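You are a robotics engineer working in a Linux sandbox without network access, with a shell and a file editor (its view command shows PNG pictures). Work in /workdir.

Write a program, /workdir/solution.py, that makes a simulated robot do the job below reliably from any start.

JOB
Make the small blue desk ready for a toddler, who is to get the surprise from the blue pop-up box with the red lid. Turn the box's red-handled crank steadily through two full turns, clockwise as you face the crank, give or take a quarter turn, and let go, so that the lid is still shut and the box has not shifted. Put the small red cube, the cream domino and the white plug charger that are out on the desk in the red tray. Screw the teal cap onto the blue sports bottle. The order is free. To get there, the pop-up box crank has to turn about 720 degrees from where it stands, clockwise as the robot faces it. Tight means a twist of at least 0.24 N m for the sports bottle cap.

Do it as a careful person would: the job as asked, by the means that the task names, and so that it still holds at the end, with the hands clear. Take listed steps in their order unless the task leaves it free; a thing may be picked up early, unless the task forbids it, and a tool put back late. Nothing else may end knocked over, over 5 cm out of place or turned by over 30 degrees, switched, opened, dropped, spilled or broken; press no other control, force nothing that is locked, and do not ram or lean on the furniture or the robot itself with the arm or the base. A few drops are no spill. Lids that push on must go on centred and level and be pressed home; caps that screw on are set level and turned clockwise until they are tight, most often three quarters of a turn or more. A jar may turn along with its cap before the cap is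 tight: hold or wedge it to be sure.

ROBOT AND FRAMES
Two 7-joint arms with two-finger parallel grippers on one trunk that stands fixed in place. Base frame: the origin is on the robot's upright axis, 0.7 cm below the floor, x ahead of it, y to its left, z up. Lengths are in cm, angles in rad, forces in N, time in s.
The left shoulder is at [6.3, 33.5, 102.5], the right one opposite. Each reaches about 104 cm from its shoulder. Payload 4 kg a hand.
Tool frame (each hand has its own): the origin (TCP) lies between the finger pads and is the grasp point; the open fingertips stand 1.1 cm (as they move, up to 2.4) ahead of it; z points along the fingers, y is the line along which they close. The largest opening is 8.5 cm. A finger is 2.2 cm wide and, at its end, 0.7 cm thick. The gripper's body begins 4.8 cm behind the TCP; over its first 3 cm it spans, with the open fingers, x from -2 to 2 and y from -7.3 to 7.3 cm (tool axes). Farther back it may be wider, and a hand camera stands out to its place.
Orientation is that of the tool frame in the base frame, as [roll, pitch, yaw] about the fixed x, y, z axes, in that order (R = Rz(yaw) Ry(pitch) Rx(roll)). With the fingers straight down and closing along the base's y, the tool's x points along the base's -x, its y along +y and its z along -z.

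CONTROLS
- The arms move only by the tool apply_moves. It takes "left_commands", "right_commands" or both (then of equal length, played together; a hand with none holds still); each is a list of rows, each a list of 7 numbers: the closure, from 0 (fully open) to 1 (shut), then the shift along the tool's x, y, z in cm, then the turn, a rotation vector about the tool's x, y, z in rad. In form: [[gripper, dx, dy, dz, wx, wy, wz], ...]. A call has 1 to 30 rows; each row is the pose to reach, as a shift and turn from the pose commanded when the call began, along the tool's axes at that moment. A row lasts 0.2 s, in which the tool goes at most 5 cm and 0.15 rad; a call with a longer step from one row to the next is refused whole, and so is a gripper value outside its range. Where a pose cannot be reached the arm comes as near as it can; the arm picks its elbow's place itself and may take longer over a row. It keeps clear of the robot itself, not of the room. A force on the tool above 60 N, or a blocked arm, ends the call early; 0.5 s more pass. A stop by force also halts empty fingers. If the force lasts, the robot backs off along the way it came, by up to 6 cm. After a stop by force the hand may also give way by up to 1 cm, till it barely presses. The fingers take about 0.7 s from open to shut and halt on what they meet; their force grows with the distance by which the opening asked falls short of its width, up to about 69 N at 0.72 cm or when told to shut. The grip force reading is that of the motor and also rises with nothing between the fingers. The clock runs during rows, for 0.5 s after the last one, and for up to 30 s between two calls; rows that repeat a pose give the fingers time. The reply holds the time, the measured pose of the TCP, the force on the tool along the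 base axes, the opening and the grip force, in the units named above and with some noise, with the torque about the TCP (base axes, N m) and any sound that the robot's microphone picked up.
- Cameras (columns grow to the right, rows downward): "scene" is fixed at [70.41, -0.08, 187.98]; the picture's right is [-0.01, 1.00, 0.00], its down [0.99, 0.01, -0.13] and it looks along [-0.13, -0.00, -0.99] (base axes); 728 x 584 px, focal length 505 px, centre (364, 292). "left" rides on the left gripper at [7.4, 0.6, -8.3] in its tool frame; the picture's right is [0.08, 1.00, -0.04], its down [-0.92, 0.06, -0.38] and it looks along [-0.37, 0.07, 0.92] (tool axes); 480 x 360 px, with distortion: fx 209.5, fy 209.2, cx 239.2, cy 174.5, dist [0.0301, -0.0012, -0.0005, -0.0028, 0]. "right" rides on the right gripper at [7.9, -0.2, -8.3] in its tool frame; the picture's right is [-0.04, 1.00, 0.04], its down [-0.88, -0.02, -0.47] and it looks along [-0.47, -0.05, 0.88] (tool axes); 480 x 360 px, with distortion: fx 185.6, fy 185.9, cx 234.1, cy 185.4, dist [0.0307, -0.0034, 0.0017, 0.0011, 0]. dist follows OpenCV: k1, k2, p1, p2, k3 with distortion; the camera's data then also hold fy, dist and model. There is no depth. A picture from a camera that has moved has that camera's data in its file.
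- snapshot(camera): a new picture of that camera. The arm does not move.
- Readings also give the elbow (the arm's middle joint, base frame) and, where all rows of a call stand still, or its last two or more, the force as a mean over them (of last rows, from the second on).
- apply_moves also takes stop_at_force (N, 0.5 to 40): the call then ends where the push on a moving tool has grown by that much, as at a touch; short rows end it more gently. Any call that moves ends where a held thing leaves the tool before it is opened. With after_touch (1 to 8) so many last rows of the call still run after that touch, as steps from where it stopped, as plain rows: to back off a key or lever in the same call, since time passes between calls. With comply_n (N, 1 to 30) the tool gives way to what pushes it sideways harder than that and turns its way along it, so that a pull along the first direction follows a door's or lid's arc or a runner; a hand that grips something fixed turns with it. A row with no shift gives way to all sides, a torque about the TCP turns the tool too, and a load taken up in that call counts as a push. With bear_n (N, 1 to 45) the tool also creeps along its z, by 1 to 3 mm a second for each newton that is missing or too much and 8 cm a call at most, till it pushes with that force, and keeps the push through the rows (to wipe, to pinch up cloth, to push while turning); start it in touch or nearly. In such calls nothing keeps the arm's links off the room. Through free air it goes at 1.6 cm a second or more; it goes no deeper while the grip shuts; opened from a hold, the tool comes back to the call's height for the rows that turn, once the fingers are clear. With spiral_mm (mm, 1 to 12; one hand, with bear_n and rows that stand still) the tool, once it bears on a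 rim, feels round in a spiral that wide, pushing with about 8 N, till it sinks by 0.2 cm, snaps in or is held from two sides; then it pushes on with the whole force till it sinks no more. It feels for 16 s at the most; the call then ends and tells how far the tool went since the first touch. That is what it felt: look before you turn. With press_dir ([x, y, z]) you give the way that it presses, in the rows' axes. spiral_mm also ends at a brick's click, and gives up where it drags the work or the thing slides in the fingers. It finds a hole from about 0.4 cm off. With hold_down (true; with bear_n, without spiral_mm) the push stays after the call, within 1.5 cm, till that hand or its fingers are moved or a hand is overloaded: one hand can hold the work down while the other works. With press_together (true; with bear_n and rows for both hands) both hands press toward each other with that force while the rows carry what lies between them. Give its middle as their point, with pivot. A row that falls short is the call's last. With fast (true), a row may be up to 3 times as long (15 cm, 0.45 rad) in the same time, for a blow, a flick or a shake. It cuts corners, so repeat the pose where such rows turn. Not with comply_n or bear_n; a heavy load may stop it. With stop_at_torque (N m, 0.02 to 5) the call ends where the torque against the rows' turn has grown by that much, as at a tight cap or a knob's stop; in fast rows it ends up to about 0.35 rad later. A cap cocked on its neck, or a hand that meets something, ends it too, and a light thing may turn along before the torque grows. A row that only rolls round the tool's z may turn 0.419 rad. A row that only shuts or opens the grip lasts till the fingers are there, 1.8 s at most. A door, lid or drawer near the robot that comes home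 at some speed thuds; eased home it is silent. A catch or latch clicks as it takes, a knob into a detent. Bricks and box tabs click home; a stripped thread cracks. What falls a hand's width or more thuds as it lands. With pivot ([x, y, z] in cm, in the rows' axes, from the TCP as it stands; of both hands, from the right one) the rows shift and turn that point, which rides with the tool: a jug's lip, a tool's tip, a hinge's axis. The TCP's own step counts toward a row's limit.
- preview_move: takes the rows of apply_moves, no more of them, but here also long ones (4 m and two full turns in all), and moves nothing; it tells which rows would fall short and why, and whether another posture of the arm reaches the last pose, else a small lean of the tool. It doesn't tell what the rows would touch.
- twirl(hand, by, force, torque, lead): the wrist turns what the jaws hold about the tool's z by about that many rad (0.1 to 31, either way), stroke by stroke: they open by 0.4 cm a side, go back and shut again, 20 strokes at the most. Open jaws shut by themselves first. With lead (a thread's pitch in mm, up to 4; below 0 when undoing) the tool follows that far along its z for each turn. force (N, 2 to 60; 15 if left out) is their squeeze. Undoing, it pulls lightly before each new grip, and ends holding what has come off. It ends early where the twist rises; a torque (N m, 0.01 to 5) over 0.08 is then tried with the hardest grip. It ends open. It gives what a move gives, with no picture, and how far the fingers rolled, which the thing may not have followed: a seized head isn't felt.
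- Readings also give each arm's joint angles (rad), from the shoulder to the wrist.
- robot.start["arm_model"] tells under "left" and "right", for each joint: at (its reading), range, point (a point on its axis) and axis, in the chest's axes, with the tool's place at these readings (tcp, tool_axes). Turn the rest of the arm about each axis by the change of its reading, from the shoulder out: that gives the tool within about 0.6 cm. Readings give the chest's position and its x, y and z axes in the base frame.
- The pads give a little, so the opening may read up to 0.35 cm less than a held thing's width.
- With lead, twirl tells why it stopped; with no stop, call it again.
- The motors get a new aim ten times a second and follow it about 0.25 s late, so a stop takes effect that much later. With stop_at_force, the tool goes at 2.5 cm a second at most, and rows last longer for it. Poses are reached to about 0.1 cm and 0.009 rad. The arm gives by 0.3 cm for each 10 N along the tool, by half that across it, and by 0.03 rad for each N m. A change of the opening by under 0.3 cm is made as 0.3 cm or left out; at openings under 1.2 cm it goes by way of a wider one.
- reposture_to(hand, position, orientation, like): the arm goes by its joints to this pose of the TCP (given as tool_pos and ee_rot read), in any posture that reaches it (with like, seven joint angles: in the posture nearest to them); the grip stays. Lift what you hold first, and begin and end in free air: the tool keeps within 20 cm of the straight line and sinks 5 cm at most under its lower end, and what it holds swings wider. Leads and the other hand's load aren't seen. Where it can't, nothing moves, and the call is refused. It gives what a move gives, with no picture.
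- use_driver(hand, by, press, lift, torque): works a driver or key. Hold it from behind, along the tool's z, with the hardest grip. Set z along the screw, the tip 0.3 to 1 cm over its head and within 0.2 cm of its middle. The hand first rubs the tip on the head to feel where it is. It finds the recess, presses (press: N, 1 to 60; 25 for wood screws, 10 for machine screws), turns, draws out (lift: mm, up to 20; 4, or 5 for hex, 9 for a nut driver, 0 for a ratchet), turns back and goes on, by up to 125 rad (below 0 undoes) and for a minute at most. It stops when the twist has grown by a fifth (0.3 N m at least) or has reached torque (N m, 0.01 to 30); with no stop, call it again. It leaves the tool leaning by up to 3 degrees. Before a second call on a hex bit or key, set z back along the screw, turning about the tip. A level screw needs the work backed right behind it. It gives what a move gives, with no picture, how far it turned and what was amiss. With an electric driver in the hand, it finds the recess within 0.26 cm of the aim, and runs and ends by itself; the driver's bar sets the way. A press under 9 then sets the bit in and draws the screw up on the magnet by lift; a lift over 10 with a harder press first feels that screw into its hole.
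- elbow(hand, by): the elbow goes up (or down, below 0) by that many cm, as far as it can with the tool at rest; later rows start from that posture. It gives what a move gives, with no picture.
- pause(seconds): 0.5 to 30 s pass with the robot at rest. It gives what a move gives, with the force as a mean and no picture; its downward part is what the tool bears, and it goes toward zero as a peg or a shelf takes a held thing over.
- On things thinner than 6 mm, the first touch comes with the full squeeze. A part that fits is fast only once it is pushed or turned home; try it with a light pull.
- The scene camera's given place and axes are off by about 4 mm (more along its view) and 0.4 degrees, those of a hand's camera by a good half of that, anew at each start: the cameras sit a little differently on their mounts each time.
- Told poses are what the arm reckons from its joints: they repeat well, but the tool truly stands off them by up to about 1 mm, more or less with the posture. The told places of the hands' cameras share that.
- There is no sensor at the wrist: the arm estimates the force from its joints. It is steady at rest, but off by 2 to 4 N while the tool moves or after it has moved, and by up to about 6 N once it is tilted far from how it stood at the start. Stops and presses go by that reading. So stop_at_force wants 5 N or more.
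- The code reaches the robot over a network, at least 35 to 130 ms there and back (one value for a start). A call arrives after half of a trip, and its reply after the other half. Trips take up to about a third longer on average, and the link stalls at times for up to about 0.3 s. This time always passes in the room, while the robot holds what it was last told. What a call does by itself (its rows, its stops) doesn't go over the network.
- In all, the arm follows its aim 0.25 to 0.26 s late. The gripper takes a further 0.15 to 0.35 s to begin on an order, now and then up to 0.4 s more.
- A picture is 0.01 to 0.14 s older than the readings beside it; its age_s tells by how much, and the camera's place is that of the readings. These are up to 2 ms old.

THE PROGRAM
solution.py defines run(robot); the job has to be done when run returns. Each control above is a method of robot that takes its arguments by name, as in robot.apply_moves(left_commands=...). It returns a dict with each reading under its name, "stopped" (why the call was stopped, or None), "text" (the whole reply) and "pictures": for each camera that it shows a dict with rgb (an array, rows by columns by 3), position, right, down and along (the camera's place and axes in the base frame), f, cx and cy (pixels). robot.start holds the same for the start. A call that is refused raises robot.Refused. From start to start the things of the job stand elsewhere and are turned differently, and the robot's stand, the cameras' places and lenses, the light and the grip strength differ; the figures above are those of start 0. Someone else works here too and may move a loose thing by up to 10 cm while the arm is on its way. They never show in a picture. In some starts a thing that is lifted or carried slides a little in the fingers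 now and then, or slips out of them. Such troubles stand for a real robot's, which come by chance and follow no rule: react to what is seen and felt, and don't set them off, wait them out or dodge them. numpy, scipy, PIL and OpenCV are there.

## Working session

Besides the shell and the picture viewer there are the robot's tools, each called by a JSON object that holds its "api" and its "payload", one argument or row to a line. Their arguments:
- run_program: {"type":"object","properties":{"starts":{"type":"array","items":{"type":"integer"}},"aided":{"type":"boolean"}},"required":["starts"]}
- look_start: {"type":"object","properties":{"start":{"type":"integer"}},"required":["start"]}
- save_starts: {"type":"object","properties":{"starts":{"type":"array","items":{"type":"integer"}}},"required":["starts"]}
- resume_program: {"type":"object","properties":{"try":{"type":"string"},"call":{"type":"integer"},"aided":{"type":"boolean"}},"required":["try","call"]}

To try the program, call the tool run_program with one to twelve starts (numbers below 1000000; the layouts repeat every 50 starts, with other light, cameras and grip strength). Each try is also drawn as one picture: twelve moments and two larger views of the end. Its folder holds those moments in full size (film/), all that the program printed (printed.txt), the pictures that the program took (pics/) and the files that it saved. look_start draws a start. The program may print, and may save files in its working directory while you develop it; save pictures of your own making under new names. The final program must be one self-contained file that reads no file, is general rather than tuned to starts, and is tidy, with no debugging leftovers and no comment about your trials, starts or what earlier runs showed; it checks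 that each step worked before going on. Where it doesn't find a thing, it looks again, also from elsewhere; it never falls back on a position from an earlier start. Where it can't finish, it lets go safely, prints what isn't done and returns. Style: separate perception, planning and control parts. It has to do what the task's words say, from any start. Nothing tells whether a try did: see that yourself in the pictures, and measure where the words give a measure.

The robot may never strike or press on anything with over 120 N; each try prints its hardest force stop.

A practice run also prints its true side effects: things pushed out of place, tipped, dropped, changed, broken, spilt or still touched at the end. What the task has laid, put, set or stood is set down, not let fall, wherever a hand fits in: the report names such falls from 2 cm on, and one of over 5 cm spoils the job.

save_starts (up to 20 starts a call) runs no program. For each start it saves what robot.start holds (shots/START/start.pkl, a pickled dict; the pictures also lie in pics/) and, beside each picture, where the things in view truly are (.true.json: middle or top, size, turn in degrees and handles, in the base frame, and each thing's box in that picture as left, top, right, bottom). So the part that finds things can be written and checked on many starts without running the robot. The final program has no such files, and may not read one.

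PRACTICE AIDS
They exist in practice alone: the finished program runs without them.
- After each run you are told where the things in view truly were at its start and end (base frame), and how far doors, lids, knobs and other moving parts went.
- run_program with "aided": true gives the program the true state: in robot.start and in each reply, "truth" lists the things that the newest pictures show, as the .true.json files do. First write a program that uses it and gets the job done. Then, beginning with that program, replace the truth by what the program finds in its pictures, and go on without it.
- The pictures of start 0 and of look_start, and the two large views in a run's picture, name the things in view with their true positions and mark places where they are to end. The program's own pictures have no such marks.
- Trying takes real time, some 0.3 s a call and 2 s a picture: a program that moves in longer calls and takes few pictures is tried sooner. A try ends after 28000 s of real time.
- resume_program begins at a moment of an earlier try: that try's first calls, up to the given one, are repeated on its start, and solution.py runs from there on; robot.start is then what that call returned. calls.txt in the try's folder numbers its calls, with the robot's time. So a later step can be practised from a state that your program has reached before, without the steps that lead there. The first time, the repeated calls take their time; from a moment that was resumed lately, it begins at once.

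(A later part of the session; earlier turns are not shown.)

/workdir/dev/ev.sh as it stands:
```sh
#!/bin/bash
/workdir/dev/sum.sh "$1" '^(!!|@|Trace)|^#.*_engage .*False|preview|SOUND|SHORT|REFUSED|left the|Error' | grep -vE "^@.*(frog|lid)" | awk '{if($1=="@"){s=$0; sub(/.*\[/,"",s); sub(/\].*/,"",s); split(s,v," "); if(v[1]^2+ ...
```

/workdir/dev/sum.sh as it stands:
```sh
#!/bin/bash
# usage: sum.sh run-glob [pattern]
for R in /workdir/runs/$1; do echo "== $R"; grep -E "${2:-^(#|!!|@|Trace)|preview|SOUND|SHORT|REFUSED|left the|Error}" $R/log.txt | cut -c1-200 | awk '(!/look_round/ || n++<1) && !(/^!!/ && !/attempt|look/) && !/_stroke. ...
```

```bash
cd /workdir && ls && cat /tmp/force.py && wc -l src/* solution.py && tail -60 solution.py
```

```text
dev
pics
runs
shots
solution.py
src
start0
tab.py
v
worlds

Capping.LEAST_TURN=400*DEG
_pl=Stowing._plan
def _fp(s):
    return (None,None) if s.attempts==0 and s.name=='cube' else _pl(s)
Stowing._plan=_fp
_hook(Stowing,'_push_free',lambda s,r,*a:str(r)+' '+_state(NAMES[s.name]))
   429 src/a_geometry.py
   643 src/b_perception.py
   723 src/c_planning.py
   172 src/d_control.py
   689 src/e_job.py
  2779 solution.py
  5435 total
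            return rep
        return f
def _hook(cls,name,after):
    f=getattr(cls,name)
    def g(self,*a,**k):
        t=_time.process_time()
        try: r=f(self,*a,**k)
        except Setback as e: log('!!',_N[0],name,e); raise
        try:
            m=after(self,r,*a)
            if m is not None: log('#',_N[0],name,'%.1fs'%(_time.process_time()-t),m)
        except Exception as e: log('#',_N[0],name,'(no truth)')
        return r
    setattr(cls,name,g)
def _err(s,*keys): return '|'.join(x for x in errors(s.station.world,_T).split('|') if x[:3] in keys)
def _lr(s,r,*a):
    _pickle.dump(_plain(s.world),open('world%03d.pkl'%_N[0],'wb')); _json.dump(_T,open('truth%03d.json'%_N[0],'w'))
    return errors(s.world,_T) if _T else f'{list(s.world.items)} tray {s.world.tray is not None} bottle {s.world.bottle is not None} cap {s.world.cap is not None} capped {s.world.is_capped}'
def _plain(x):
    import dataclasses
    if dataclasses.is_dataclass(x): return ('@',type(x).__name__,{f.name:_plain(getattr(x,f.name)) for f in dataclasses.fields(x)})
    if isinstance(x,dict): return {k:_plain(v) for k,v in x.items()}
    if isinstance(x,list): return [_plain(v) for v in x]
    return x
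def _tl(p): return 'az %d tilt %d'%(p.azimuth/DEG,np.arccos(min(1,-p.axes[2,2]))/DEG)
_hook(Station,'look_round',_lr)
_hook(Stowing,'_follow',lambda s,r,*a:_err(s,s.name[:3]))
_hook(Stowing,'_touch_desk',lambda s,r,*a:_err(s,'lev'))
_hook(Stowing,'_find_tray',lambda s,r,*a:f1((r.outer.foot-_T['domino tray']['centre'])[:2]))
_hook(Stowing,'_pick',lambda s,r,*a:f'{s.name} {r.side} {_tl(r.pose)} w {r.width} of {r.opening:.1f}')
_hook(Stowing,'_set_down',lambda s,r,*a:_err(s,s.name[:3])+' '+_state(NAMES[s.name]))
_cb=lambda s,r,*a:'cap '+_state('sports bottle cap')+' bot '+_state('sports bottle')
_rrb=reach_round_bottle
def reach_round_bottle(station,arm,*a):
    _rrb(station,arm,*a); log('#',_N[0],'reach_round',_tl(a[0]),len(a),_err(Task(station),'bot') if _T else '')
_hook(BottleMoving,'carry_to',_cb)
_hook(Winding,'_count',lambda s,r,*a:'%d true %s'%(s.turned/DEG,_T.get('pop-up box crank',{}).get('now')) if _sys._getframe(2).f_code.co_name=='_turn' else None)
_hook(Capping,'_pick_cap',lambda s,r,*a:_err(s,'cap')+' '+_tl(a[0].pose))
_hook(Capping,'_aim_cap',lambda s,r,*a:_err(s,'bot')+' true '+str(a[0].pose.to_tool(tcap(_T['sports bottle cap']).foot))+' miss '+str(r.to_base(a[0].pose.to_tool(tcap(_T['sports bottle cap']).foot))-at_height(_T['sports bottle']['centre'],_T['sports bottle']['foot_top_z'][1]+1))+' tilt %s'%_T['sports bottle cap']['tilt'])
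_hook(Capping,'_engage',lambda s,r,*a:str(r)+' '+_cb(s,r))
_hook(Capping,'_stroke',lambda s,r,*a:'%d %s '%(r[0]/DEG,r[1])+('rel %d '%((_T['sports bottle cap']['yaw']-_T['sports bottle']['yaw'])%360)+_cb(s,r) if _T else ''))
_hook(Winding,'_measure_box',lambda s,r,*a:'turned %d '%(s.turned/DEG)+(_err(s,'hdl')+' crank %s lid '%_T['pop-up box crank']['now']+_state('pop-up box lid') if _T else f1(s.station.world.box.lid_top)))
for _c in (Stowing,Capping,BottleMoving,Winding): _hook(_c,'attempt',lambda s,r:str(s))
_wt=work_through
def work_through(station,tasks,**k):
    log('offsets',station.camera_offsets); _pickle.dump(station.camera_offsets,open('offsets.pkl','wb'))
    _wt(station,[t for t,c in zip(tasks,'dhuccw') if c in ONLY],**k)
_run=run
def run(robot):
    _LOG[0]=open('log.txt','w')
    try: _run(_Spy(robot))
    except Exception: log(_tb.format_exc()); raise
ONLY='uc'

Capping.LEAST_TURN=400*DEG
_pl=Stowing._plan
def _fp(s):
    return (None,None) if s.attempts==0 and s.name=='cube' else _pl(s)
Stowing._plan=_fp
_hook(Stowing,'_push_free',lambda s,r,*a:str(r)+' '+_state(NAMES[s.name]))
```

```bash
cd /workdir && cat src/e_job.py
```

```text
# =============================================================================
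# The job
# =============================================================================

class Station:
    """The robot at the desk: what it knows, how it looks about and how its hands get around."""

    def __init__(self, robot):
        self.link = Link(robot)
        self.arms = {side: Arm(self.link, side) for side in SIDES}
        pictures = robot.start["pictures"]
        self.camera_offsets = {side: camera_offset(View(pictures[side]), arm.pose)
                               for side, arm in self.arms.items()}
        middle = rough_desk_middle(View(pictures["scene"]))
        self.rest_poses = {side: rest_pose(side, middle) for side in SIDES}
        self.world = None
        self.is_level_felt = False

    def view(self, camera):
        left, right = (arm.balls() for arm in self.arms.values())
        view = View(self.link.picture(camera), left.joined(right))
        if camera in self.arms:
            view.eye = view.eye + self.arms[camera].pose.axes @ self.camera_offsets[camera]
        if self.world is not None:
            view.desk_outline = self.world.outline()
        return view

    def look_round(self, more_views=()):
        """Survey the desk with both hands at rest."""
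        views = [self.view(camera) for camera in ("scene", *SIDES)]
        world = survey(views + list(more_views), self.world)
        if world is None:
            raise Setback("the pop-up box isn't to be seen")
        self.world = world

    def look_from_elsewhere(self):
        """Survey the desk with further views from other places."""
        views = []
        if self.world is None:
            for side, arm in self.arms.items():
                arm.move(self.rest_poses[side].shifted((0, -14 * SIDES[side], 0)))
                views.append(self.view(side))
                arm.move(self.rest_poses[side])
        else:
            for side, pose in lookout_poses(self.world):
                self.rest(self.arms[other_side(side)])
                self.travel(self.arms[side], pose)
                views.append(self.view(side))
            self.rest(*self.arms.values())
        self.look_round(views)

    def obstacles(self, arm, *but):
        return self.world.obstacles(*but) + [self.world.desk, self.arms[other_side(arm.side)].balls()]

    def _try_travel(self, arm, goal, but=(), low=False, then=()):
        ways = routes(arm.side, arm.pose, goal, arm.hand, self.obstacles(arm, *but), self.world.desk, low)
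        way = next((way for way in islice(ways, 8) if arm.can_follow([*way, *then])), None)
        if way is None:
            return False
        with suppress(OutOfReach):
            arm.move(*way, step=2.5 if low else 3.5)
        arm.raise_elbow()
        return np.linalg.norm(arm.pose.p - goal.p) < 2

    def _ready_pose(self, arm, pose):
        return ready_pose(arm.side, pose, self.world.desk, self.obstacles(arm))

    def is_resting(self, arm):
        return np.linalg.norm(arm.pose.p - self.rest_poses[arm.side].p) < 2

    def travel(self, arm, goal, *but, low=False, then=()):
        """Take a hand to goal, clear of everything but the things named, so that it can go on through then.

        With low, a load is kept near the desk. An empty hand takes a fitting posture high over
        the desk's front when it leaves its rest, and again if it can't get there otherwise.
        """
        ready = self._ready_pose(arm, goal)
        if self.is_resting(arm):
            arm.reposture(ready)
        if self._try_travel(arm, goal, but, low, then):
            return
        if arm.load is None and self._try_travel(arm, self._ready_pose(arm, arm.pose), but):
            arm.reposture(ready)
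        if not self._try_travel(arm, goal, but, low, then):
            raise Setback(f"there is no clear way for the {arm.side} hand")

    def rest(self, *arms):
        """Take empty hands out of the way."""
        for arm in arms:
            pose = self.rest_poses[arm.side]
            if self.world is not None and not self.is_resting(arm):
                way_out = escape(arm.side, arm.pose, arm.hand, self.obstacles(arm))
                if way_out is not None:
                    arm.move(way_out, step=1.5)
                if not self._try_travel(arm, self._ready_pose(arm, arm.pose)):
                    self.travel(arm, pose)
            if not self.is_resting(arm) or arm.is_twisted():
                arm.reposture(pose)
            if not self.is_resting(arm):
                arm.move(pose)
            arm.open_to(FULL_OPENING)

    def stand_back(self):
        """Let go of everything, take both hands out of the way and look at the desk."""
        for _, arm in product(range(3), self.arms.values()):
            with suppress(Setback):
                if arm.load is not None:
                    self._lower_load(arm)
                self.rest(arm)
        try:
            self.look_round()
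        except Setback:
            self.look_from_elsewhere()

    @contextmanager
    def carrying(self, arm, solid, *names):
        """The gripped thing is part of the hand for now; after a setback it is put back."""
        arm.carry(solid)
        try:
            yield
        except Setback:
            if arm.load is not None:
                self._put_back(arm, names)
            raise

    def _put_back(self, arm, names):
        if apart(arm.pose.p, arm.taken_at.p) > 1:
            arm.move(arm.pose.raised(2), step=1.0)
            self.travel(arm, arm.taken_at.raised(2), *names, low=True)
        self._lower_load(arm)

    @staticmethod
    def _lower_load(arm):
        """Set what the hand holds down on what is under it."""
        arm.feel(arm.pose.raised(arm.taken_at.p[2] - arm.pose.p[2]))
        arm.open_to(min(arm.opening + 1.5, FULL_OPENING))


class Task:
    """One part of the job; it is attempted until a look at the desk shows that it is done."""

    def __init__(self, station):
        self.station = station
        self.attempts = 0

    def is_in_sight(self):
        return True

    def choose(self, plans):
        """The best plan, and the next one after every second attempt."""
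        if not plans:
            raise Setback("there is no way for the hands to do it")
        return plans[(self.attempts // 2) % len(plans)]


class Stowing(Task):
    """Put one small thing in the tray."""

    def __init__(self, station, name):
        super().__init__(station)
        self.name = name
        self.was_gripped = False

    def __str__(self):
        return f"putting the {self.name} in the tray"

    def is_done(self):
        world = self.station.world
        return self.is_in_sight() and world.tray.holds(world.items[self.name])

    def is_in_sight(self):
        """The item starts on the desk, so what looks like it in the tray counts only once it has been gripped."""
        world = self.station.world
        return (self.name in world.items and world.tray is not None
                and (self.was_gripped or not world.tray.holds(world.items[self.name])))

    def attempt(self):
        """Plan, and plan anew if a close look shows that the item has moved."""
        for _ in range(3):
            grasp, find_spots = self._plan()
            if self._push_free() if grasp is None else self._transfer(grasp, find_spots):
                return
        raise Setback(f"the {self.name} doesn't stay in its place")

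    def _plan(self):
        """A grasp and where it takes the item: to the tray or, failing that, to a handier place."""
        world = self.station.world
        item = world.items[self.name]
        grasps = item_grasps(world, item)
        for find_spots in (self._tray_spots, desk_spots):
            useful = useful_grasps(world, item, grasps, find_spots(world, item))
            if useful:
                return self.choose(useful), find_spots
        return None, None

    def _approach(self, arm, opening, above, pose):
        """Bring a hand over the item; returns the pose corrected by a close look, or None if it has moved."""
        station, world = self.station, self.station.world
        item = world.items[self.name]
        station.rest(station.arms[other_side(arm.side)])
        arm.open_to(opening)
        station.travel(arm, above, then=[pose])
        area = Solid(item.body.foot, (10, 10, 0))
        seen = find_items([station.view(arm.side)], world, area, ITEM_NAMES).get(self.name)
        if seen is None:
            raise Setback(f"the {self.name} isn't where it was")
        world.items[self.name] = seen = seen.aligned_with(item)
        has_moved = np.linalg.norm(seen.whole.corners() - item.whole.corners(), axis=1).max() > 0.8
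        return None if has_moved else moved_with(pose, item.body, seen.body)

    def _transfer(self, grasp, find_spots):
        station, arm = self.station, self.station.arms[grasp.side]
        pose = self._approach(arm, grasp.opening, grasp.above, grasp.pose)
        if pose is None:
            return False
        grasp = self._pick(arm, grasp._replace(pose=pose))
        with station.carrying(arm, station.world.items[self.name].whole, self.name):
            arm.move(arm.pose.raised(CARRY_HEIGHT), step=1.0)
            self._set_down(arm, grasp, find_spots)
        arm.move(arm.pose.raised(5), step=1.5)
        return True

    def _push_free(self):
        """Slide an item that no hand can grip to where there is more room."""
        world = self.station.world
        side, start, end = self.choose(plan_pushes(world, world.items[self.name]))
        arm = self.station.arms[side]
        if self._approach(arm, 0.0, start.raised(5), start) is None:
            return False
        arm.feel(start.raised(-0.8), step=0.4)
        lift = arm.pose.p[2] + 0.25 - start.p[2]
        if lift > 1.0:
            raise Setback(f"the fingers met something beside the {self.name}")
        arm.settle(start.raised(lift))
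        arm.feel(end.raised(lift))
        arm.move(arm.pose.shifted(0.1 * (start.p - end.p)), arm.pose.raised(5), step=1.0)
        return True

    def _tray_spots(self, world, item):
        waiting = [each for each in world.items.values() if not world.tray.holds(each)]
        return tray_spots(world, item, is_last=len(waiting) < 2)

    def _follow(self, arm, pose):
        """Look at the item from close by and return the grasp pose for where it now lies."""
        world = self.station.world
        item = world.items[self.name]
        seen = follow_item([self.station.view(arm.side)], world, item)
        if seen is None:
            raise Setback(f"the {self.name} isn't where it was")
        world.items[self.name] = seen
        return moved_with(pose, item.body, seen.body)

    def _pick(self, arm, grasp):
        station, pose = self.station, grasp.pose
        near = station.world.items[self.name].body.size[2] + 1.5
        arm.move(pose.shifted(-near * pose.axes[:, 2]), step=2.0)
        pose = self._follow(arm, pose)
        arm.settle(pose.shifted(-near * pose.axes[:, 2]))
        if station.world.items[self.name].body.size[2] < THIN:
            pose = self._touch_desk(arm, pose)
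        elif arm.feel(pose) and np.linalg.norm(arm.pose.p - pose.p) > 0.5:
            raise Setback(f"the fingers met something beside the {self.name}")
        if not arm.grip(grasp.width + grasp.excess / 2, 0.7 + grasp.excess / 2):
            arm.open_to(grasp.opening)
            raise Setback(f"the fingers didn't close on the {self.name}")
        self.was_gripped = True
        turned = np.interp(arm.opening - grasp.width, (0, grasp.excess), (grasp.skew, 0))
        station.world.items[self.name] = station.world.items[self.name].turned(turned)
        return grasp._replace(pose=arm.pose, width=arm.opening)

    def _touch_desk(self, arm, pose):
        """Feel for the desk beside a flat item, and hold the fingertips just over it."""
        world = self.station.world
        arm.settle(pose.raised(1.5))
        if not arm.feel(pose.raised(-2.6), step=0.3):
            raise Setback("the fingers didn't find the desk")
        error = lowest_tip(arm.pose, arm.opening) - world.level
        if abs(error) > (0.4 if self.station.is_level_felt else 1.6):
            self.station.is_level_felt = False
            raise Setback(f"the fingers met something beside the {self.name}")
        world.raise_level(error)
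        self.station.is_level_felt = True
        arm.settle(pose.raised(error))
        return pose.raised(error)

    def _set_down(self, arm, grasp, find_spots):
        station, world = self.station, self.station.world
        item = world.items[self.name]
        for _ in range(4):
            options = set_down_poses(world, item, grasp, find_spots(world, item), 1)
            if not options:
                raise Setback(f"there is no place for the {self.name}")
            pose, spot = options[0][1]
            station.travel(arm, pose.raised(CARRY_HEIGHT), self.name, low=True)
            before = world.tray.outer
            world.tray = self._find_tray(arm)
            if apart(before.foot, world.tray.outer.foot) < 1.5:
                break
        else:
            raise Setback("the tray doesn't stay in its place")
        if find_spots is not desk_spots:
            pose = moved_with(pose, before, world.tray.outer)
            spot = Solid(world.tray.outer.to_base(before.to_own(spot.foot)), spot.size, spot.yaw)
        arm.settle(pose.raised(2.6))
        if arm.feel(pose.raised(-0.15), step=0.4) and arm.pose.p[2] > pose.p[2] + 1.0:
            raise Setback(f"the {self.name} met something on its way down")
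        arm.open_to(release_opening(grasp.width))
        world.items[self.name] = item.lying_as(spot)

    def _find_tray(self, arm):
        """The tray as the hand sees it; the other cameras help if it isn't where it was."""
        station, world = self.station, self.station.world
        views = [station.view(arm.side)]
        tray = fit_tray(views, world, world.tray.outer, 1.0, 0.1)
        if tray is None:
            tray = find_tray(views + [station.view("scene"), station.view(other_side(arm.side))], world)
        if tray is None:
            raise Setback("the tray isn't to be seen")
        return tray


def reach_round_bottle(station, arm, pose, *then):
    """Look at the bottle from the side and put the open fingers round it."""
    world = station.world
    arm.open_to(FULL_OPENING)
    station.travel(arm, backed_off(pose, 9), then=[pose, *then])
    for back in (6.5, 0.0):
        spread = (0.5, 0.5, 0.001, 0.5 if back and not world.is_capped else 0.001)
        hiders = [world.box.body] + (world.cap.solids() if world.is_capped else [])
        seen = fit_bottle([station.view(arm.side)], world.bottle, spread, 1.0, hiders)
        if seen is None:
            raise Setback("the bottle isn't where it was")
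        pose = pose.shifted(seen.mouth - world.bottle.mouth)
        world.stand_bottle(seen)
        arm.move(backed_off(pose, back), step=0.7)
< truncated lines 336-364 >
...rries(world, track)])
        arm = station.arms[side]
        reach_round_bottle(station, arm, *poses)
        top, height = world.cap.wall if world.is_capped else world.bottle.neck, arm.pose.p[2]
        if self.home is None:
            self.home = world.bottle.foot
        try:
            if not arm.grip(top.size[0], 1.2):
                raise Setback("the fingers didn't close on the bottle")
            arm.carry(top)
            arm.settle(arm.pose.raised(self.LIFT), step=0.4)
            arm.move(*(Pose(at_height(pose.p, height + self.LIFT), pose.axes) for pose in poses[1:]), step=1.0)
        finally:
            if arm.load is not None:
                arm.feel(arm.pose.raised(height - arm.pose.p[2]), step=0.2)
            arm.open_to(FULL_OPENING)
            world.stand_bottle(world.bottle.standing_at(arm.pose.p))
            arm.move(backed_off(arm.pose, 8), step=1.0)
        station.rest(arm)


class Capping(Task):
    """Screw the cap onto the bottle: one hand holds the bottle and the other turns the cap."""
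    TIGHT_TWIST, SLIPPING_TWIST = 1.0, 0.6
    HOLDING_FORCE = 12.0
    LEAST_TURN, MOST_TURN = 100 * DEG, 720 * DEG

    def __init__(self, station, mover):
        super().__init__(station)
        self.mover = mover
        self.turned = 0.0
        self.is_engaged = self.is_tight = self.was_undone = False

    def __str__(self):
        return "screwing the cap onto the bottle"

    def is_done(self):
        return self.is_tight and self.station.world.is_capped

    def is_in_sight(self):
        return self.station.world.bottle is not None and self.station.world.cap is not None

    def attempt(self):
        station, world = self.station, self.station.world
        if not world.is_capped:
            self.is_engaged = self.is_tight = False
        plan = self.choose(plan_capping(world, self.is_engaged))
        if apart(plan.place, world.bottle.foot) > 0.1:
            self.mover.carry_to(plan.place)
        arm, holder = station.arms[plan.side], station.arms[other_side(plan.side)]
        holds = [self._holding_bottle(holder, plan)]
        if not self.is_engaged:
            holds.insert(0 if plan.is_cap_first else 1, self._holding_cap(arm, plan))
        with ExitStack() as stack:
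            for hold in holds:
                stack.enter_context(hold)
            if not self.is_engaged:
                self._set_cap(arm, plan)
            self._screw(arm, holder, plan.strokes)

    @contextmanager
    def _holding_bottle(self, holder, plan):
        station, world = self.station, self.station.world
        try:
            reach_round_bottle(station, holder, plan.hold.shifted(at_height(world.bottle.foot - plan.place, 0)))
            try:
                if not holder.grip(world.bottle.body.size[0], 0.7):
                    raise Setback("the fingers didn't close on the bottle")
                with holder.pressing_down(self.HOLDING_FORCE):
                    yield
            finally:
                holder.open_to(FULL_OPENING)
                holder.move(backed_off(holder.aim, 9), step=1.0)
        finally:
            station.rest(holder)

    @contextmanager
    def _holding_cap(self, arm, plan):
        station = self.station
        self._pick_cap(arm, plan.grasp)
        with station.carrying(arm, station.world.cap.solids()[0], "cap"):
            if not station.world.is_capped:
                arm.move(arm.pose.raised(CAP_LIFT), step=1.0)
                station.travel(arm, neck_views(plan.over)[0], "cap")
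            yield

    def _pick_cap(self, arm, grasp):
        station, world = self.station, self.station.world
        arm.open_to(FULL_OPENING)
        station.travel(arm, grasp.above, then=[grasp.pose])
        hiders = [] if world.is_capped else tall_things(world)
        seen = fit_cap([station.view(arm.side)], world.cap, (0.7, 0.7, 0.05, 0.1, 0.1), 0.9, hiders)
        if seen is None:
            raise Setback("the cap isn't where it was")
        shift, world.cap = at_height(seen.foot - world.cap.foot, 0), seen
        arm.settle(grasp.above.shifted(shift))
        if arm.feel(grasp.pose.shifted(shift)) and arm.pose.p[2] > grasp.pose.p[2] + 0.5:
            raise Setback("the fingers met something beside the cap")
        if not arm.grip(seen.width, 0.5):
            arm.open_to(FULL_OPENING)
            raise Setback("the fingers didn't close on the cap")

    def _set_cap(self, arm, plan):
        """Set the gripped cap level on the neck, unless it sits there with its thread caught already."""
        world = self.station.world
        if not (world.is_capped and self._resists_pull(arm)):
            if world.is_capped:
                arm.move(arm.taken_at.raised(CAP_LIFT), step=1.0)
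            over = plan.over.shifted(at_height(world.bottle.foot - plan.place, 0))
            if not any(self._engage(arm, self._aim_cap(arm, over)) for _ in range(2)):
                raise Setback("the cap's thread didn't catch")
        arm.open_to(FULL_OPENING)
        world.cap = world.cap.seated_on(world.bottle)
        self.is_engaged, self.turned = True, 0.0
        arm.move(backed_off(arm.pose, 7).raised(1), step=1.0)

    def _engage(self, arm, over):
        """Lower the cap from 1 cm over the mouth, circling a little so that the thread finds its start.

        After a first turn a light pull tells whether it has; if not, the cap is lifted off again.
        """
        world = self.station.world
        seated = over.raised(-1 - Cap.SEAT_DEPTH * world.cap.width)
        arm.move(over.raised(0.5), step=1.5)
        arm.settle(over)
        arm.feel(seated.raised(0.6), force=6.0, step=0.25)
        if arm.pose.p[2] < seated.p[2] + 1.0:
            arm.feel(*helix(seated.raised(0.6), 0.25, 1.2), force=10.0)
            rested = Pose(at_height(seated.p, arm.pose.p[2]), seated.axes)
            turn = [rested.swung(world.bottle.mouth, -angle) for angle in np.linspace(0, FIRST_TURN, 12)]
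            arm.play([pose.raised(-0.3) for pose in turn] + turn[-1:])
            if self._resists_pull(arm):
                return True
        arm.move(Pose(at_height(arm.pose.p, over.p[2] + 0.5), arm.pose.axes), step=0.5)
        return False

    @staticmethod
    def _resists_pull(arm):
        start = arm.aim
        arm.feel(start.raised(1.6), force=10.0, step=0.25)
        if arm.pose.p[2] > start.p[2] + 1.15:
            return False
        arm.move(start, step=0.25)
        return True

    def _aim_cap(self, arm, over):
        """The pose that holds the cap 1 cm over the mouth; one camera measures both."""
        station, world, grip = self.station, self.station.world, arm.taken_at
        views, feet = [], []
        for pose in neck_views(over):
            station.travel(arm, pose, "cap")
            views.append(station.view(arm.side))
            expected = Cap(arm.pose.to_base(grip.to_tool(world.cap.foot) * (1, 0, 1)), world.cap.width,
                           world.cap.yaw + arm.pose.azimuth - grip.azimuth)
            seen = fit_cap(views[-1:], expected, (0.4, 0.4, 0.1, 0.02, 0.1), 0.6)
            if seen is not None:
                feet.append(arm.pose.to_tool(seen.foot))
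            for part in ((seen or expected).wall, (seen or expected).spout):
                views[-1].paint(views[-1].clear, part.grown(0.2).corners(), 0)
        bottle = fit_neck(views, world.bottle, [])
        if bottle is None or not feet:
            raise Setback("the neck and the cap aren't both to be seen")
        world.bottle, held = bottle, feet[-1] * (1, 0, 1)
        return over.shifted(bottle.mouth + UP - over.to_base(held))

    def _screw(self, arm, holder, azimuths):
        """Tighten the cap; one that jams early may be cocked, so it is undone once to be set anew."""
        station = self.station
        centre = station.world.cap.seated_on(station.world.bottle).wall.middle
        first, last = (side_grip(centre, azimuth) for azimuth in (azimuths[0], azimuths[-1]))
        station.travel(arm, backed_off(first, 7), then=[first, last])
        try:
            self._tighten(arm, holder, first, azimuths[0] - azimuths[-1])
            if self.turned < self.LEAST_TURN and not self.was_undone:
                self.is_engaged, self.was_undone = False, True
                for _ in np.arange(0, self.turned + FIRST_TURN, azimuths[0] - azimuths[-1]):
                    with self._gripping_cap(arm, last):
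                        arm.move(first, turn=0.05)
                raise Setback("the cap jammed early")
        finally:
            arm.move(backed_off(arm.pose, 8), step=1.0)
        self.is_tight = True

    @contextmanager
    def _gripping_cap(self, arm, pose):
        arm.settle(pose, step=1.0)
        try:
            if not arm.grip(self.station.world.cap.width, 0.5):
                raise Setback("the fingers didn't close on the cap")
            yield
        finally:
            arm.open_to(FULL_OPENING)

    def _tighten(self, arm, holder, first, angle):
        """Turn the cap clockwise, stroke by stroke, until it sticks and a fresh grip doesn't turn it on."""
        was_stuck = False
        while self.turned < self.MOST_TURN:
            with self._gripping_cap(arm, first):
                turned, is_stuck = self._stroke(arm, holder, first.p, angle)
            self.turned += turned
            if was_stuck and is_stuck and turned < 22 * DEG:
                return
            was_stuck = is_stuck
        self.is_engaged = False
        raise Setback("the cap turns without getting tight")

    def _stroke(self, arm, holder, centre, angle):
        """One stroke; returns how far the hand turned and whether the cap stuck or the pads slipped on it."""
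        start, calm, twists = arm.aim, twist_between(arm, holder), [0.0, 0.0]
        for done in np.arange(5 * DEG, angle + DEG, 5 * DEG):
            pose = start.swung(centre, -done).raised(-0.2)
            arm.play([pose] * 3)
            twists.append(twist_between(arm, holder) - calm)
            if twists[-1] > self.TIGHT_TWIST or min(twists[-3:]) > self.SLIPPING_TWIST:
                arm.play([pose.swung(centre, 3 * DEG)] * 2)
                return done, True
        return angle, False


class Winding(Task):
    """Turn the crank twice while the other hand keeps the box in its place."""
    GOAL, TOLERANCE = 720 * DEG, 25 * DEG
    LID_FORCE = 18.0

    def __init__(self, station):
        super().__init__(station)
        self.first_angle = station.world.box.crank
        self.turned = self.pushed = 0.0

    def __str__(self):
        return f"turning the crank twice (it has turned {self.turned / DEG:.0f} degrees)"

    def is_done(self):
        self._count(self.station.world.box.crank)
        return abs(self.turned - self.GOAL) < 2 * self.TOLERANCE

    def _count(self, angle):
        """The crank stands at angle, somewhere on the way that it was last pushed."""
        middle = self.turned + self.pushed / 2
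        self.turned, self.pushed = middle + wrap(angle - self.first_angle - middle), 0.0

    def attempt(self):
        station, world = self.station, self.station.world
        cranking, press = self.choose(plan_cranking(world))
        arm, holder = station.arms[cranking.side], station.arms[other_side(cranking.side)]
        for each in (arm, holder):
            each.open_to(0.0)
        station.travel(holder, lid_press(world.box, *press).raised(5))
        station.travel(arm, cranking.lookout(world.box), then=cranking.lap(world.box))
        self._measure_box([station.view(side) for side in SIDES], 0.5)
        if not holder.feel(lid_press(world.box, *press).raised(-1.5), force=6.0):
            raise Setback("the hand didn't find the lid")
        with holder.pressing_down(self.LID_FORCE):
            for _ in range(6):
                if self.turned < self.GOAL - self.TOLERANCE:
                    self._turn(arm, cranking)
                    self._measure_box([station.view(arm.side)], 0.1)
        holder.move(holder.pose.raised(5), step=1.0)

    def _measure_box(self, views, doubt):
        world = self.station.world
        crank = find_crank(views, world.box)
        if crank is None:
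            raise Setback("the crank's handle isn't to be seen")
        box, support, _ = fit_box(views, replace(world.box, crank=crank),
                                  np.r_[np.multiply((1, 1, 1, 0.4, 0.04), doubt), 0.2], 0.8)
        if support < 0.5:
            raise Setback("the box isn't where it was")
        world.box = box
        self._count(box.crank)

    def _turn(self, arm, cranking):
        """Go in behind the handle and push it on at an even pace, for as long as it is seen to follow."""
        station, box = self.station, self.station.world.box
        at, goal = box.crank - Cranking.RUN_UP, box.crank + self.GOAL - self.turned
        arm.settle(cranking.entry(box))
        if arm.feel(cranking.pose(box, at), force=6.0):
            raise Setback("the fingers met the crank on their way in")
        while at < goal:
            angles = cranking.run(at, goal)
            self.pushed, at = angles[-1] - at, angles[-1]
            arm.move(*(cranking.pose(box, angle) for angle in angles))
            seen = find_crank([station.view(arm.side)], box)
            if seen is None or abs(wrap(seen - at)) > self.TOLERANCE:
                break
            box.crank = seen
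            self._count(seen)
        pushed_box = replace(box, crank=at)
        arm.move(cranking.pose(box, at - Cranking.RUN_UP / 2), cranking.pose(box, at - Cranking.RUN_UP),
                 cranking.entry(pushed_box), step=1.0)
        arm.move(cranking.lookout(box))


def work_through(station, tasks, most_attempts=6):
    """Attempt the open tasks, looking at the desk anew after each attempt."""
    while True:
        waiting = [task for task in tasks if not task.is_done() and task.attempts < most_attempts]
        if not waiting:
            return
        task = min(waiting, key=lambda each: each.attempts // 3)
        try:
            if not task.is_in_sight():
                station.look_from_elsewhere()
            if not task.is_in_sight():
                task.attempts += 2
                raise Setback("not all that it needs is to be seen")
            if not task.is_done():
                task.attempt()
        except Setback as setback:
            print(f"Setback in {task}: {setback}.")
        task.attempts += 1
        station.stand_back()


def run(robot):
    station = Station(robot)
    tasks = None
    try:
        station.stand_back()
        mover = BottleMoving(station)
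        tasks = [Stowing(station, name) for name in ITEM_NAMES] + [Capping(station, mover), mover, Winding(station)]
        work_through(station, tasks)
    except Setback as setback:
        print(f"Stopped: {setback}.")
    undone = ["the whole job"] if tasks is None else [str(task) for task in tasks if not task.is_done()]
    print(f"Not done: {'; '.join(undone)}." if undone else "The desk is ready.")
```

{"api": "run_program", "payload": {
  "starts": [61,13,0,19],
  "aided": true
}}

```text
start 61: the program ran to its end; ended at 641 s after 375 calls; force stops 0; side effects: none; picture: runs/024_start61/film.png
truly, at the start (base frame, cm): pop-up box crank middle [52.8, -22.4, 85.5], turned to 0.0 degrees (shut 0.0, open 360.0); cube block middle [78.7, -17.7, 76.9], turned 49.0 degrees; domino tray middle [62.8, -3.0, 76.7], turned 12.0 degrees; domino middle [73.1, 20.4, 75.8], turned 54.0 degrees; domino tray top [62.8, -3.0, 75.8], turned 12.0 degrees; plug charger middle [56.4, 12.5, 76.6], turned -94.0 degrees; sports bottle middle [69.1, -36.6, 88.7], turned 67.0 degrees; pop-up box lid middle [62.3, -22.4, 89.4], turned to 0.5 degrees (shut 0.0, open 115.0); pop-up box middle [62.3, -22.6, 82.2], turned 178.0 degrees; sports bottle cap middle [58.6, -43.8, 78.2], turned -92.0 degrees
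truly, at the end (base frame, cm): pop-up box crank middle [52.8, -22.4, 85.5], turned to 0.0 degrees (shut 0.0, open 360.0); cube block middle [68.5, -1.9, 77.4], turned 12.0 degrees; domino tray middle [62.8, -3.0, 76.7], turned 12.0 degrees; domino middle [73.1, 20.4, 75.8], turned 54.0 degrees; domino tray top [62.8, -3.0, 75.8], turned 12.0 degrees; plug charger middle [56.4, 12.5, 76.6], turned -94.0 degrees; sports bottle middle [69.2, -36.7, 88.7], turned 63.0 degrees; sports bottle cap middle [69.1, -36.5, 102.9], turned 126.0 degrees; pop-up box lid middle [62.3, -22.4, 89.4], turned to 0.0 degrees (shut 0.0, open 115.0)
truly, parts that move: pop-up box crank turns from 0 (shut) to 360 (open) degrees: 0 at the start, 0 to 0 on the way, 0 at the end; pop-up box lid turns from 0 (shut) to 115 (open) degrees: 0.5 at the start, 0 to 0.5 on the way, 0 at the end; small desk drawer slides from 0 (shut) to 316 (open) mm: 0 at the start, 0 to 0 on the way, 0 at the end
Setback in screwing the cap onto the bottle: the cap jammed early.
Not done: putting the domino in the tray; putting the charger in the tray; turning the crank twice (it has turned -0 degrees).

start 13: the program ran to its end; ended at 805 s after 481 calls; force stops 0; side effects: none; picture: runs/024_start13/film.png
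truly, at the start (base frame, cm): pop-up box crank middle [52.2, -30.1, 87.9], turned to 0.0 degrees (shut 0.0, open 360.0); cube block middle [74.6, -40.6, 79.2], turned 84.0 degrees; domino tray middle [71.2, 3.0, 78.9], turned -93.0 degrees; domino middle [62.0, -18.4, 78.0], turned 87.0 degrees; domino tray top [71.2, 3.0, 78.0], turned -93.0 degrees; plug charger middle [57.8, 14.4, 78.8], turned 111.0 degrees; sports bottle middle [88.5, -40.3, 91.3], turned 3.0 degrees; pop-up box lid middle [61.9, -30.2, 91.9], turned to 0.5 degrees (shut 0.0, open 115.0)
truly, at the end (base frame, cm): pop-up box crank middle [52.2, -30.1, 87.9], turned to 0.0 degrees (shut 0.0, open 360.0); cube block middle [71.0, -2.7, 79.6], turned 162.0 degrees; domino tray middle [71.2, 3.0, 78.9], turned -93.0 degrees; domino middle [62.0, -18.4, 78.0], turned 87.0 degrees; domino tray top [71.2, 3.0, 78.0], turned -93.0 degrees; plug charger middle [57.8, 14.4, 78.8], turned 111.0 degrees; sports bottle middle [88.5, -40.4, 91.3], turned 7.0 degrees; pop-up box lid middle [61.9, -30.2, 91.8], turned to 0.1 degrees (shut 0.0, open 115.0); pop-up box middle [61.9, -30.4, 84.5], turned 178.0 degrees
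truly, parts that move: pop-up box crank turns from 0 (shut) to 360 (open) degrees: 0 at the start, 0 to 0 on the way, 0 at the end; pop-up box lid turns from 0 (shut) to 115 (open) degrees: 0.5 at the start, 0.1 to 0.5 on the way, 0.1 at the end; small desk drawer slides from 0 (shut) to 322 (open) mm: 0 at the start, 0 to 0 on the way, 0 at the end
Setback in screwing the cap onto the bottle: the cap turns without getting tight.
Setback in screwing the cap onto the bottle: the cap jammed early.
Not done: putting the domino in the tray; putting the charger in the tray; turning the crank twice (it has turned 0 degrees).

start 0: the program ran to its end; ended at 809 s after 408 calls; force stops 0; side effects: none; picture: runs/024_start0/film.png
truly, at the start (base frame, cm): pop-up box crank middle [50.6, -0.9, 86.8], turned to 0.0 degrees (shut 0.0, open 360.0); cube block middle [69.3, 8.8, 78.2], turned -135.0 degrees; domino tray middle [59.9, 28.9, 77.9], turned -28.0 degrees; domino middle [67.8, 36.6, 77.0], turned 175.0 degrees; domino tray top [59.9, 28.9, 77.0], turned -28.0 degrees; plug charger middle [57.6, 41.5, 77.9], turned -42.0 degrees; sports bottle middle [82.4, -19.0, 90.2], turned -172.0 degrees; pop-up box lid middle [60.2, -0.7, 90.7], turned to 0.5 degrees (shut 0.0, open 115.0); pop-up box middle [60.2, -0.9, 83.5], turned 180.0 degrees; sports bottle cap middle [57.0, -22.4, 79.4], turned -90.0 degrees
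truly, at the end (base frame, cm): pop-up box crank middle [50.6, -0.9, 86.8], turned to 0.0 degrees (shut 0.0, open 360.0); cube block middle [65.1, 25.8, 78.6], turned -118.0 degrees; domino tray middle [59.6, 28.6, 77.9], turned -28.0 degrees; domino middle [67.8, 36.6, 77.0], turned 175.0 degrees; domino tray top [59.6, 28.6, 77.0], turned -28.0 degrees; plug charger middle [57.6, 41.5, 77.9], turned -42.0 degrees; sports bottle middle [82.6, -19.2, 90.2], turned -173.0 degrees; pop-up box lid middle [60.2, -0.7, 90.7], turned to 0.1 degrees (shut 0.0, open 115.0)
truly, parts that move: pop-up box crank turns from 0 (shut) to 360 (open) degrees: 0 at the start, 0 to 0 on the way, 0 at the end; pop-up box lid turns from 0 (shut) to 115 (open) degrees: 0.5 at the start, 0.1 to 0.5 on the way, 0.1 at the end; small desk drawer slides from 0 (shut) to 318 (open) mm: 0 at the start, 0 to 0 on the way, 0 at the end; pop-up box frog slides from 0 (shut) to 106 (open) mm: 1.7 at the start, 1.2 to 1.7 on the way, 1.2 at the end
Setback in screwing the cap onto the bottle: the left hand lost what it held.
Setback in screwing the cap onto the bottle: there is no clear way for the left hand.
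Setback in screwing the cap onto the bottle: the left hand lost what it held.
Setback in screwing the cap onto the bottle: the cap jammed early.
Setback in screwing the cap onto the bottle: the cap isn't where it was.
Setback in screwing the cap onto the bottle: the cap isn't where it was.
Not done: putting the domino in the tray; putting the charger in the tray; screwing the cap onto the bottle; turning the crank twice (it has turned 0 degrees).

start 19: the program ran to its end; ended at 667 s after 380 calls; force stops 0; side effects: none; picture: runs/024_start19/film.png
truly, at the start (base frame, cm): pop-up box crank middle [54.5, 15.3, 74.9], turned to 0.0 degrees (shut 0.0, open 360.0); cube block middle [81.5, 13.2, 67.2], turned 27.0 degrees; domino tray middle [61.7, 38.2, 67.0], turned 170.0 degrees; domino middle [56.8, 53.1, 66.3], turned -134.0 degrees; domino tray top [61.7, 38.2, 66.3], turned 170.0 degrees; plug charger middle [60.9, 28.7, 67.0], turned -72.0 degrees; sports bottle middle [86.9, -1.3, 77.6], turned -8.0 degrees; pop-up box lid middle [62.8, 16.2, 78.3], turned to 0.5 degrees (shut 0.0, open 115.0); pop-up box middle [62.8, 16.0, 71.9], turned -175.0 degrees
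truly, at the end (base frame, cm): pop-up box crank middle [54.5, 15.3, 74.9], turned to 0.0 degrees (shut 0.0, open 360.0); cube block middle [56.8, 38.8, 67.6], turned -8.0 degrees; domino tray middle [61.6, 38.1, 67.0], turned 171.0 degrees; domino middle [56.8, 53.1, 66.3], turned -134.0 degrees; domino tray top [61.6, 38.1, 66.3], turned 171.0 degrees; plug charger middle [60.9, 28.7, 67.0], turned -72.0 degrees; sports bottle middle [86.9, -1.6, 77.6], turned -11.0 degrees
truly, parts that move: pop-up box crank turns from 0 (shut) to 360 (open) degrees: 0 at the start, 0 to 0 on the way, 0 at the end; pop-up box lid turns from 0 (shut) to 115 (open) degrees: 0.5 at the start, 0 to 0.5 on the way, 0 at the end; small desk drawer slides from 0 (shut) to 277 (open) mm: 0 at the start, 0 to 0 on the way, 0 at the end; pop-up box frog slides from 0 (shut) to 92 (open) mm: 1 at the start, 1 to 1 on the way, 1 at the end
Setback in screwing the cap onto the bottle: the cap jammed early.
Not done: putting the domino in the tray; putting the charger in the tray; turning the crank twice (it has turned 0 degrees).
```

```bash
cd /workdir && dev/ev.sh '024_start0' | cut -c1-230
```

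```text
== /workdir/runs/024_start0
@ 13 cube block moved [ 3.3 -4.3  0. ] tilt 0
@ 42 cube block moved [-0.3 -0.4  0. ] tilt 0
    70 L move<_try_travel<travel<_holding_cap t 142.4 [56.9, -21.94, 82.7] F [-2.6, 1.9, 2.8] Tz -0.38 -0.17 w 1.92 68.8 J 1.6 1.6 1.5 1.7 -2.5 0.9 1.
!! 76 attempt the left hand lost what it held
@ 77 sports bottle cap moved [-0.4  0.8 -0.1] tilt 0
    77 L move<rest<stand_back t 158.0 [56.92, -21.88, 88.72] F [-3.1, 1.3, -0.2] Tz -0.02 0.25 w 0.73 0.0  STOP in row 5 (left hand): the held thing l
!! 110 attempt there is no clear way for the left hand
    129 preview left hand would fall short: row 1, 2, 3 (row 1: the arm would meet the robot's body; short by 5.9 cm and 0.0 rad; another posture of t
@ 138 sports bottle cap moved [-0.9  0.  -4.1] tilt 0
    138 L move<_try_travel<travel<_holding_cap t 300.2 [57.42, -21.59, 96.19] F [-3.0, -0.3, 1.0] Tz -0.33 0.43 w 0.0 34.7 J 0.8 0.8 -0.3 1.6 1.9 0.6 
!! 144 attempt the left hand lost what it held
    162 preview left hand would fall short: row 1, 2, 3 (row 1: the arm would meet the robot's body; short by 7.2 cm and 0.0 rad; another posture of t
!! 312 attempt the cap jammed early
!! 337 attempt the cap isn't where it was
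!! 402 attempt the cap isn't where it was
```

```bash
cd /workdir && dev/ev.sh '024_start13' | cut -c1-200
```

```text
== /workdir/runs/024_start13
@ 11 cube block moved [-0.3 -0.9  0. ] tilt 0
@ 14 cube block moved [ -2.4 -10.2   0. ] tilt 0
    98 SHORT right hand out of reach, approached as far as the arm can: row 12 (row 12: joint 7 at its end (1 is at the shoulder); short by 0.1 cm and
    99 SHORT right hand out of reach, approached as far as the arm can: row 4 (row 4: joint 7 at its end (1 is at the shoulder); short by 0.3 cm and 0
!! 327 attempt the cap turns without getting tight
!! 384 attempt the cap jammed early
```

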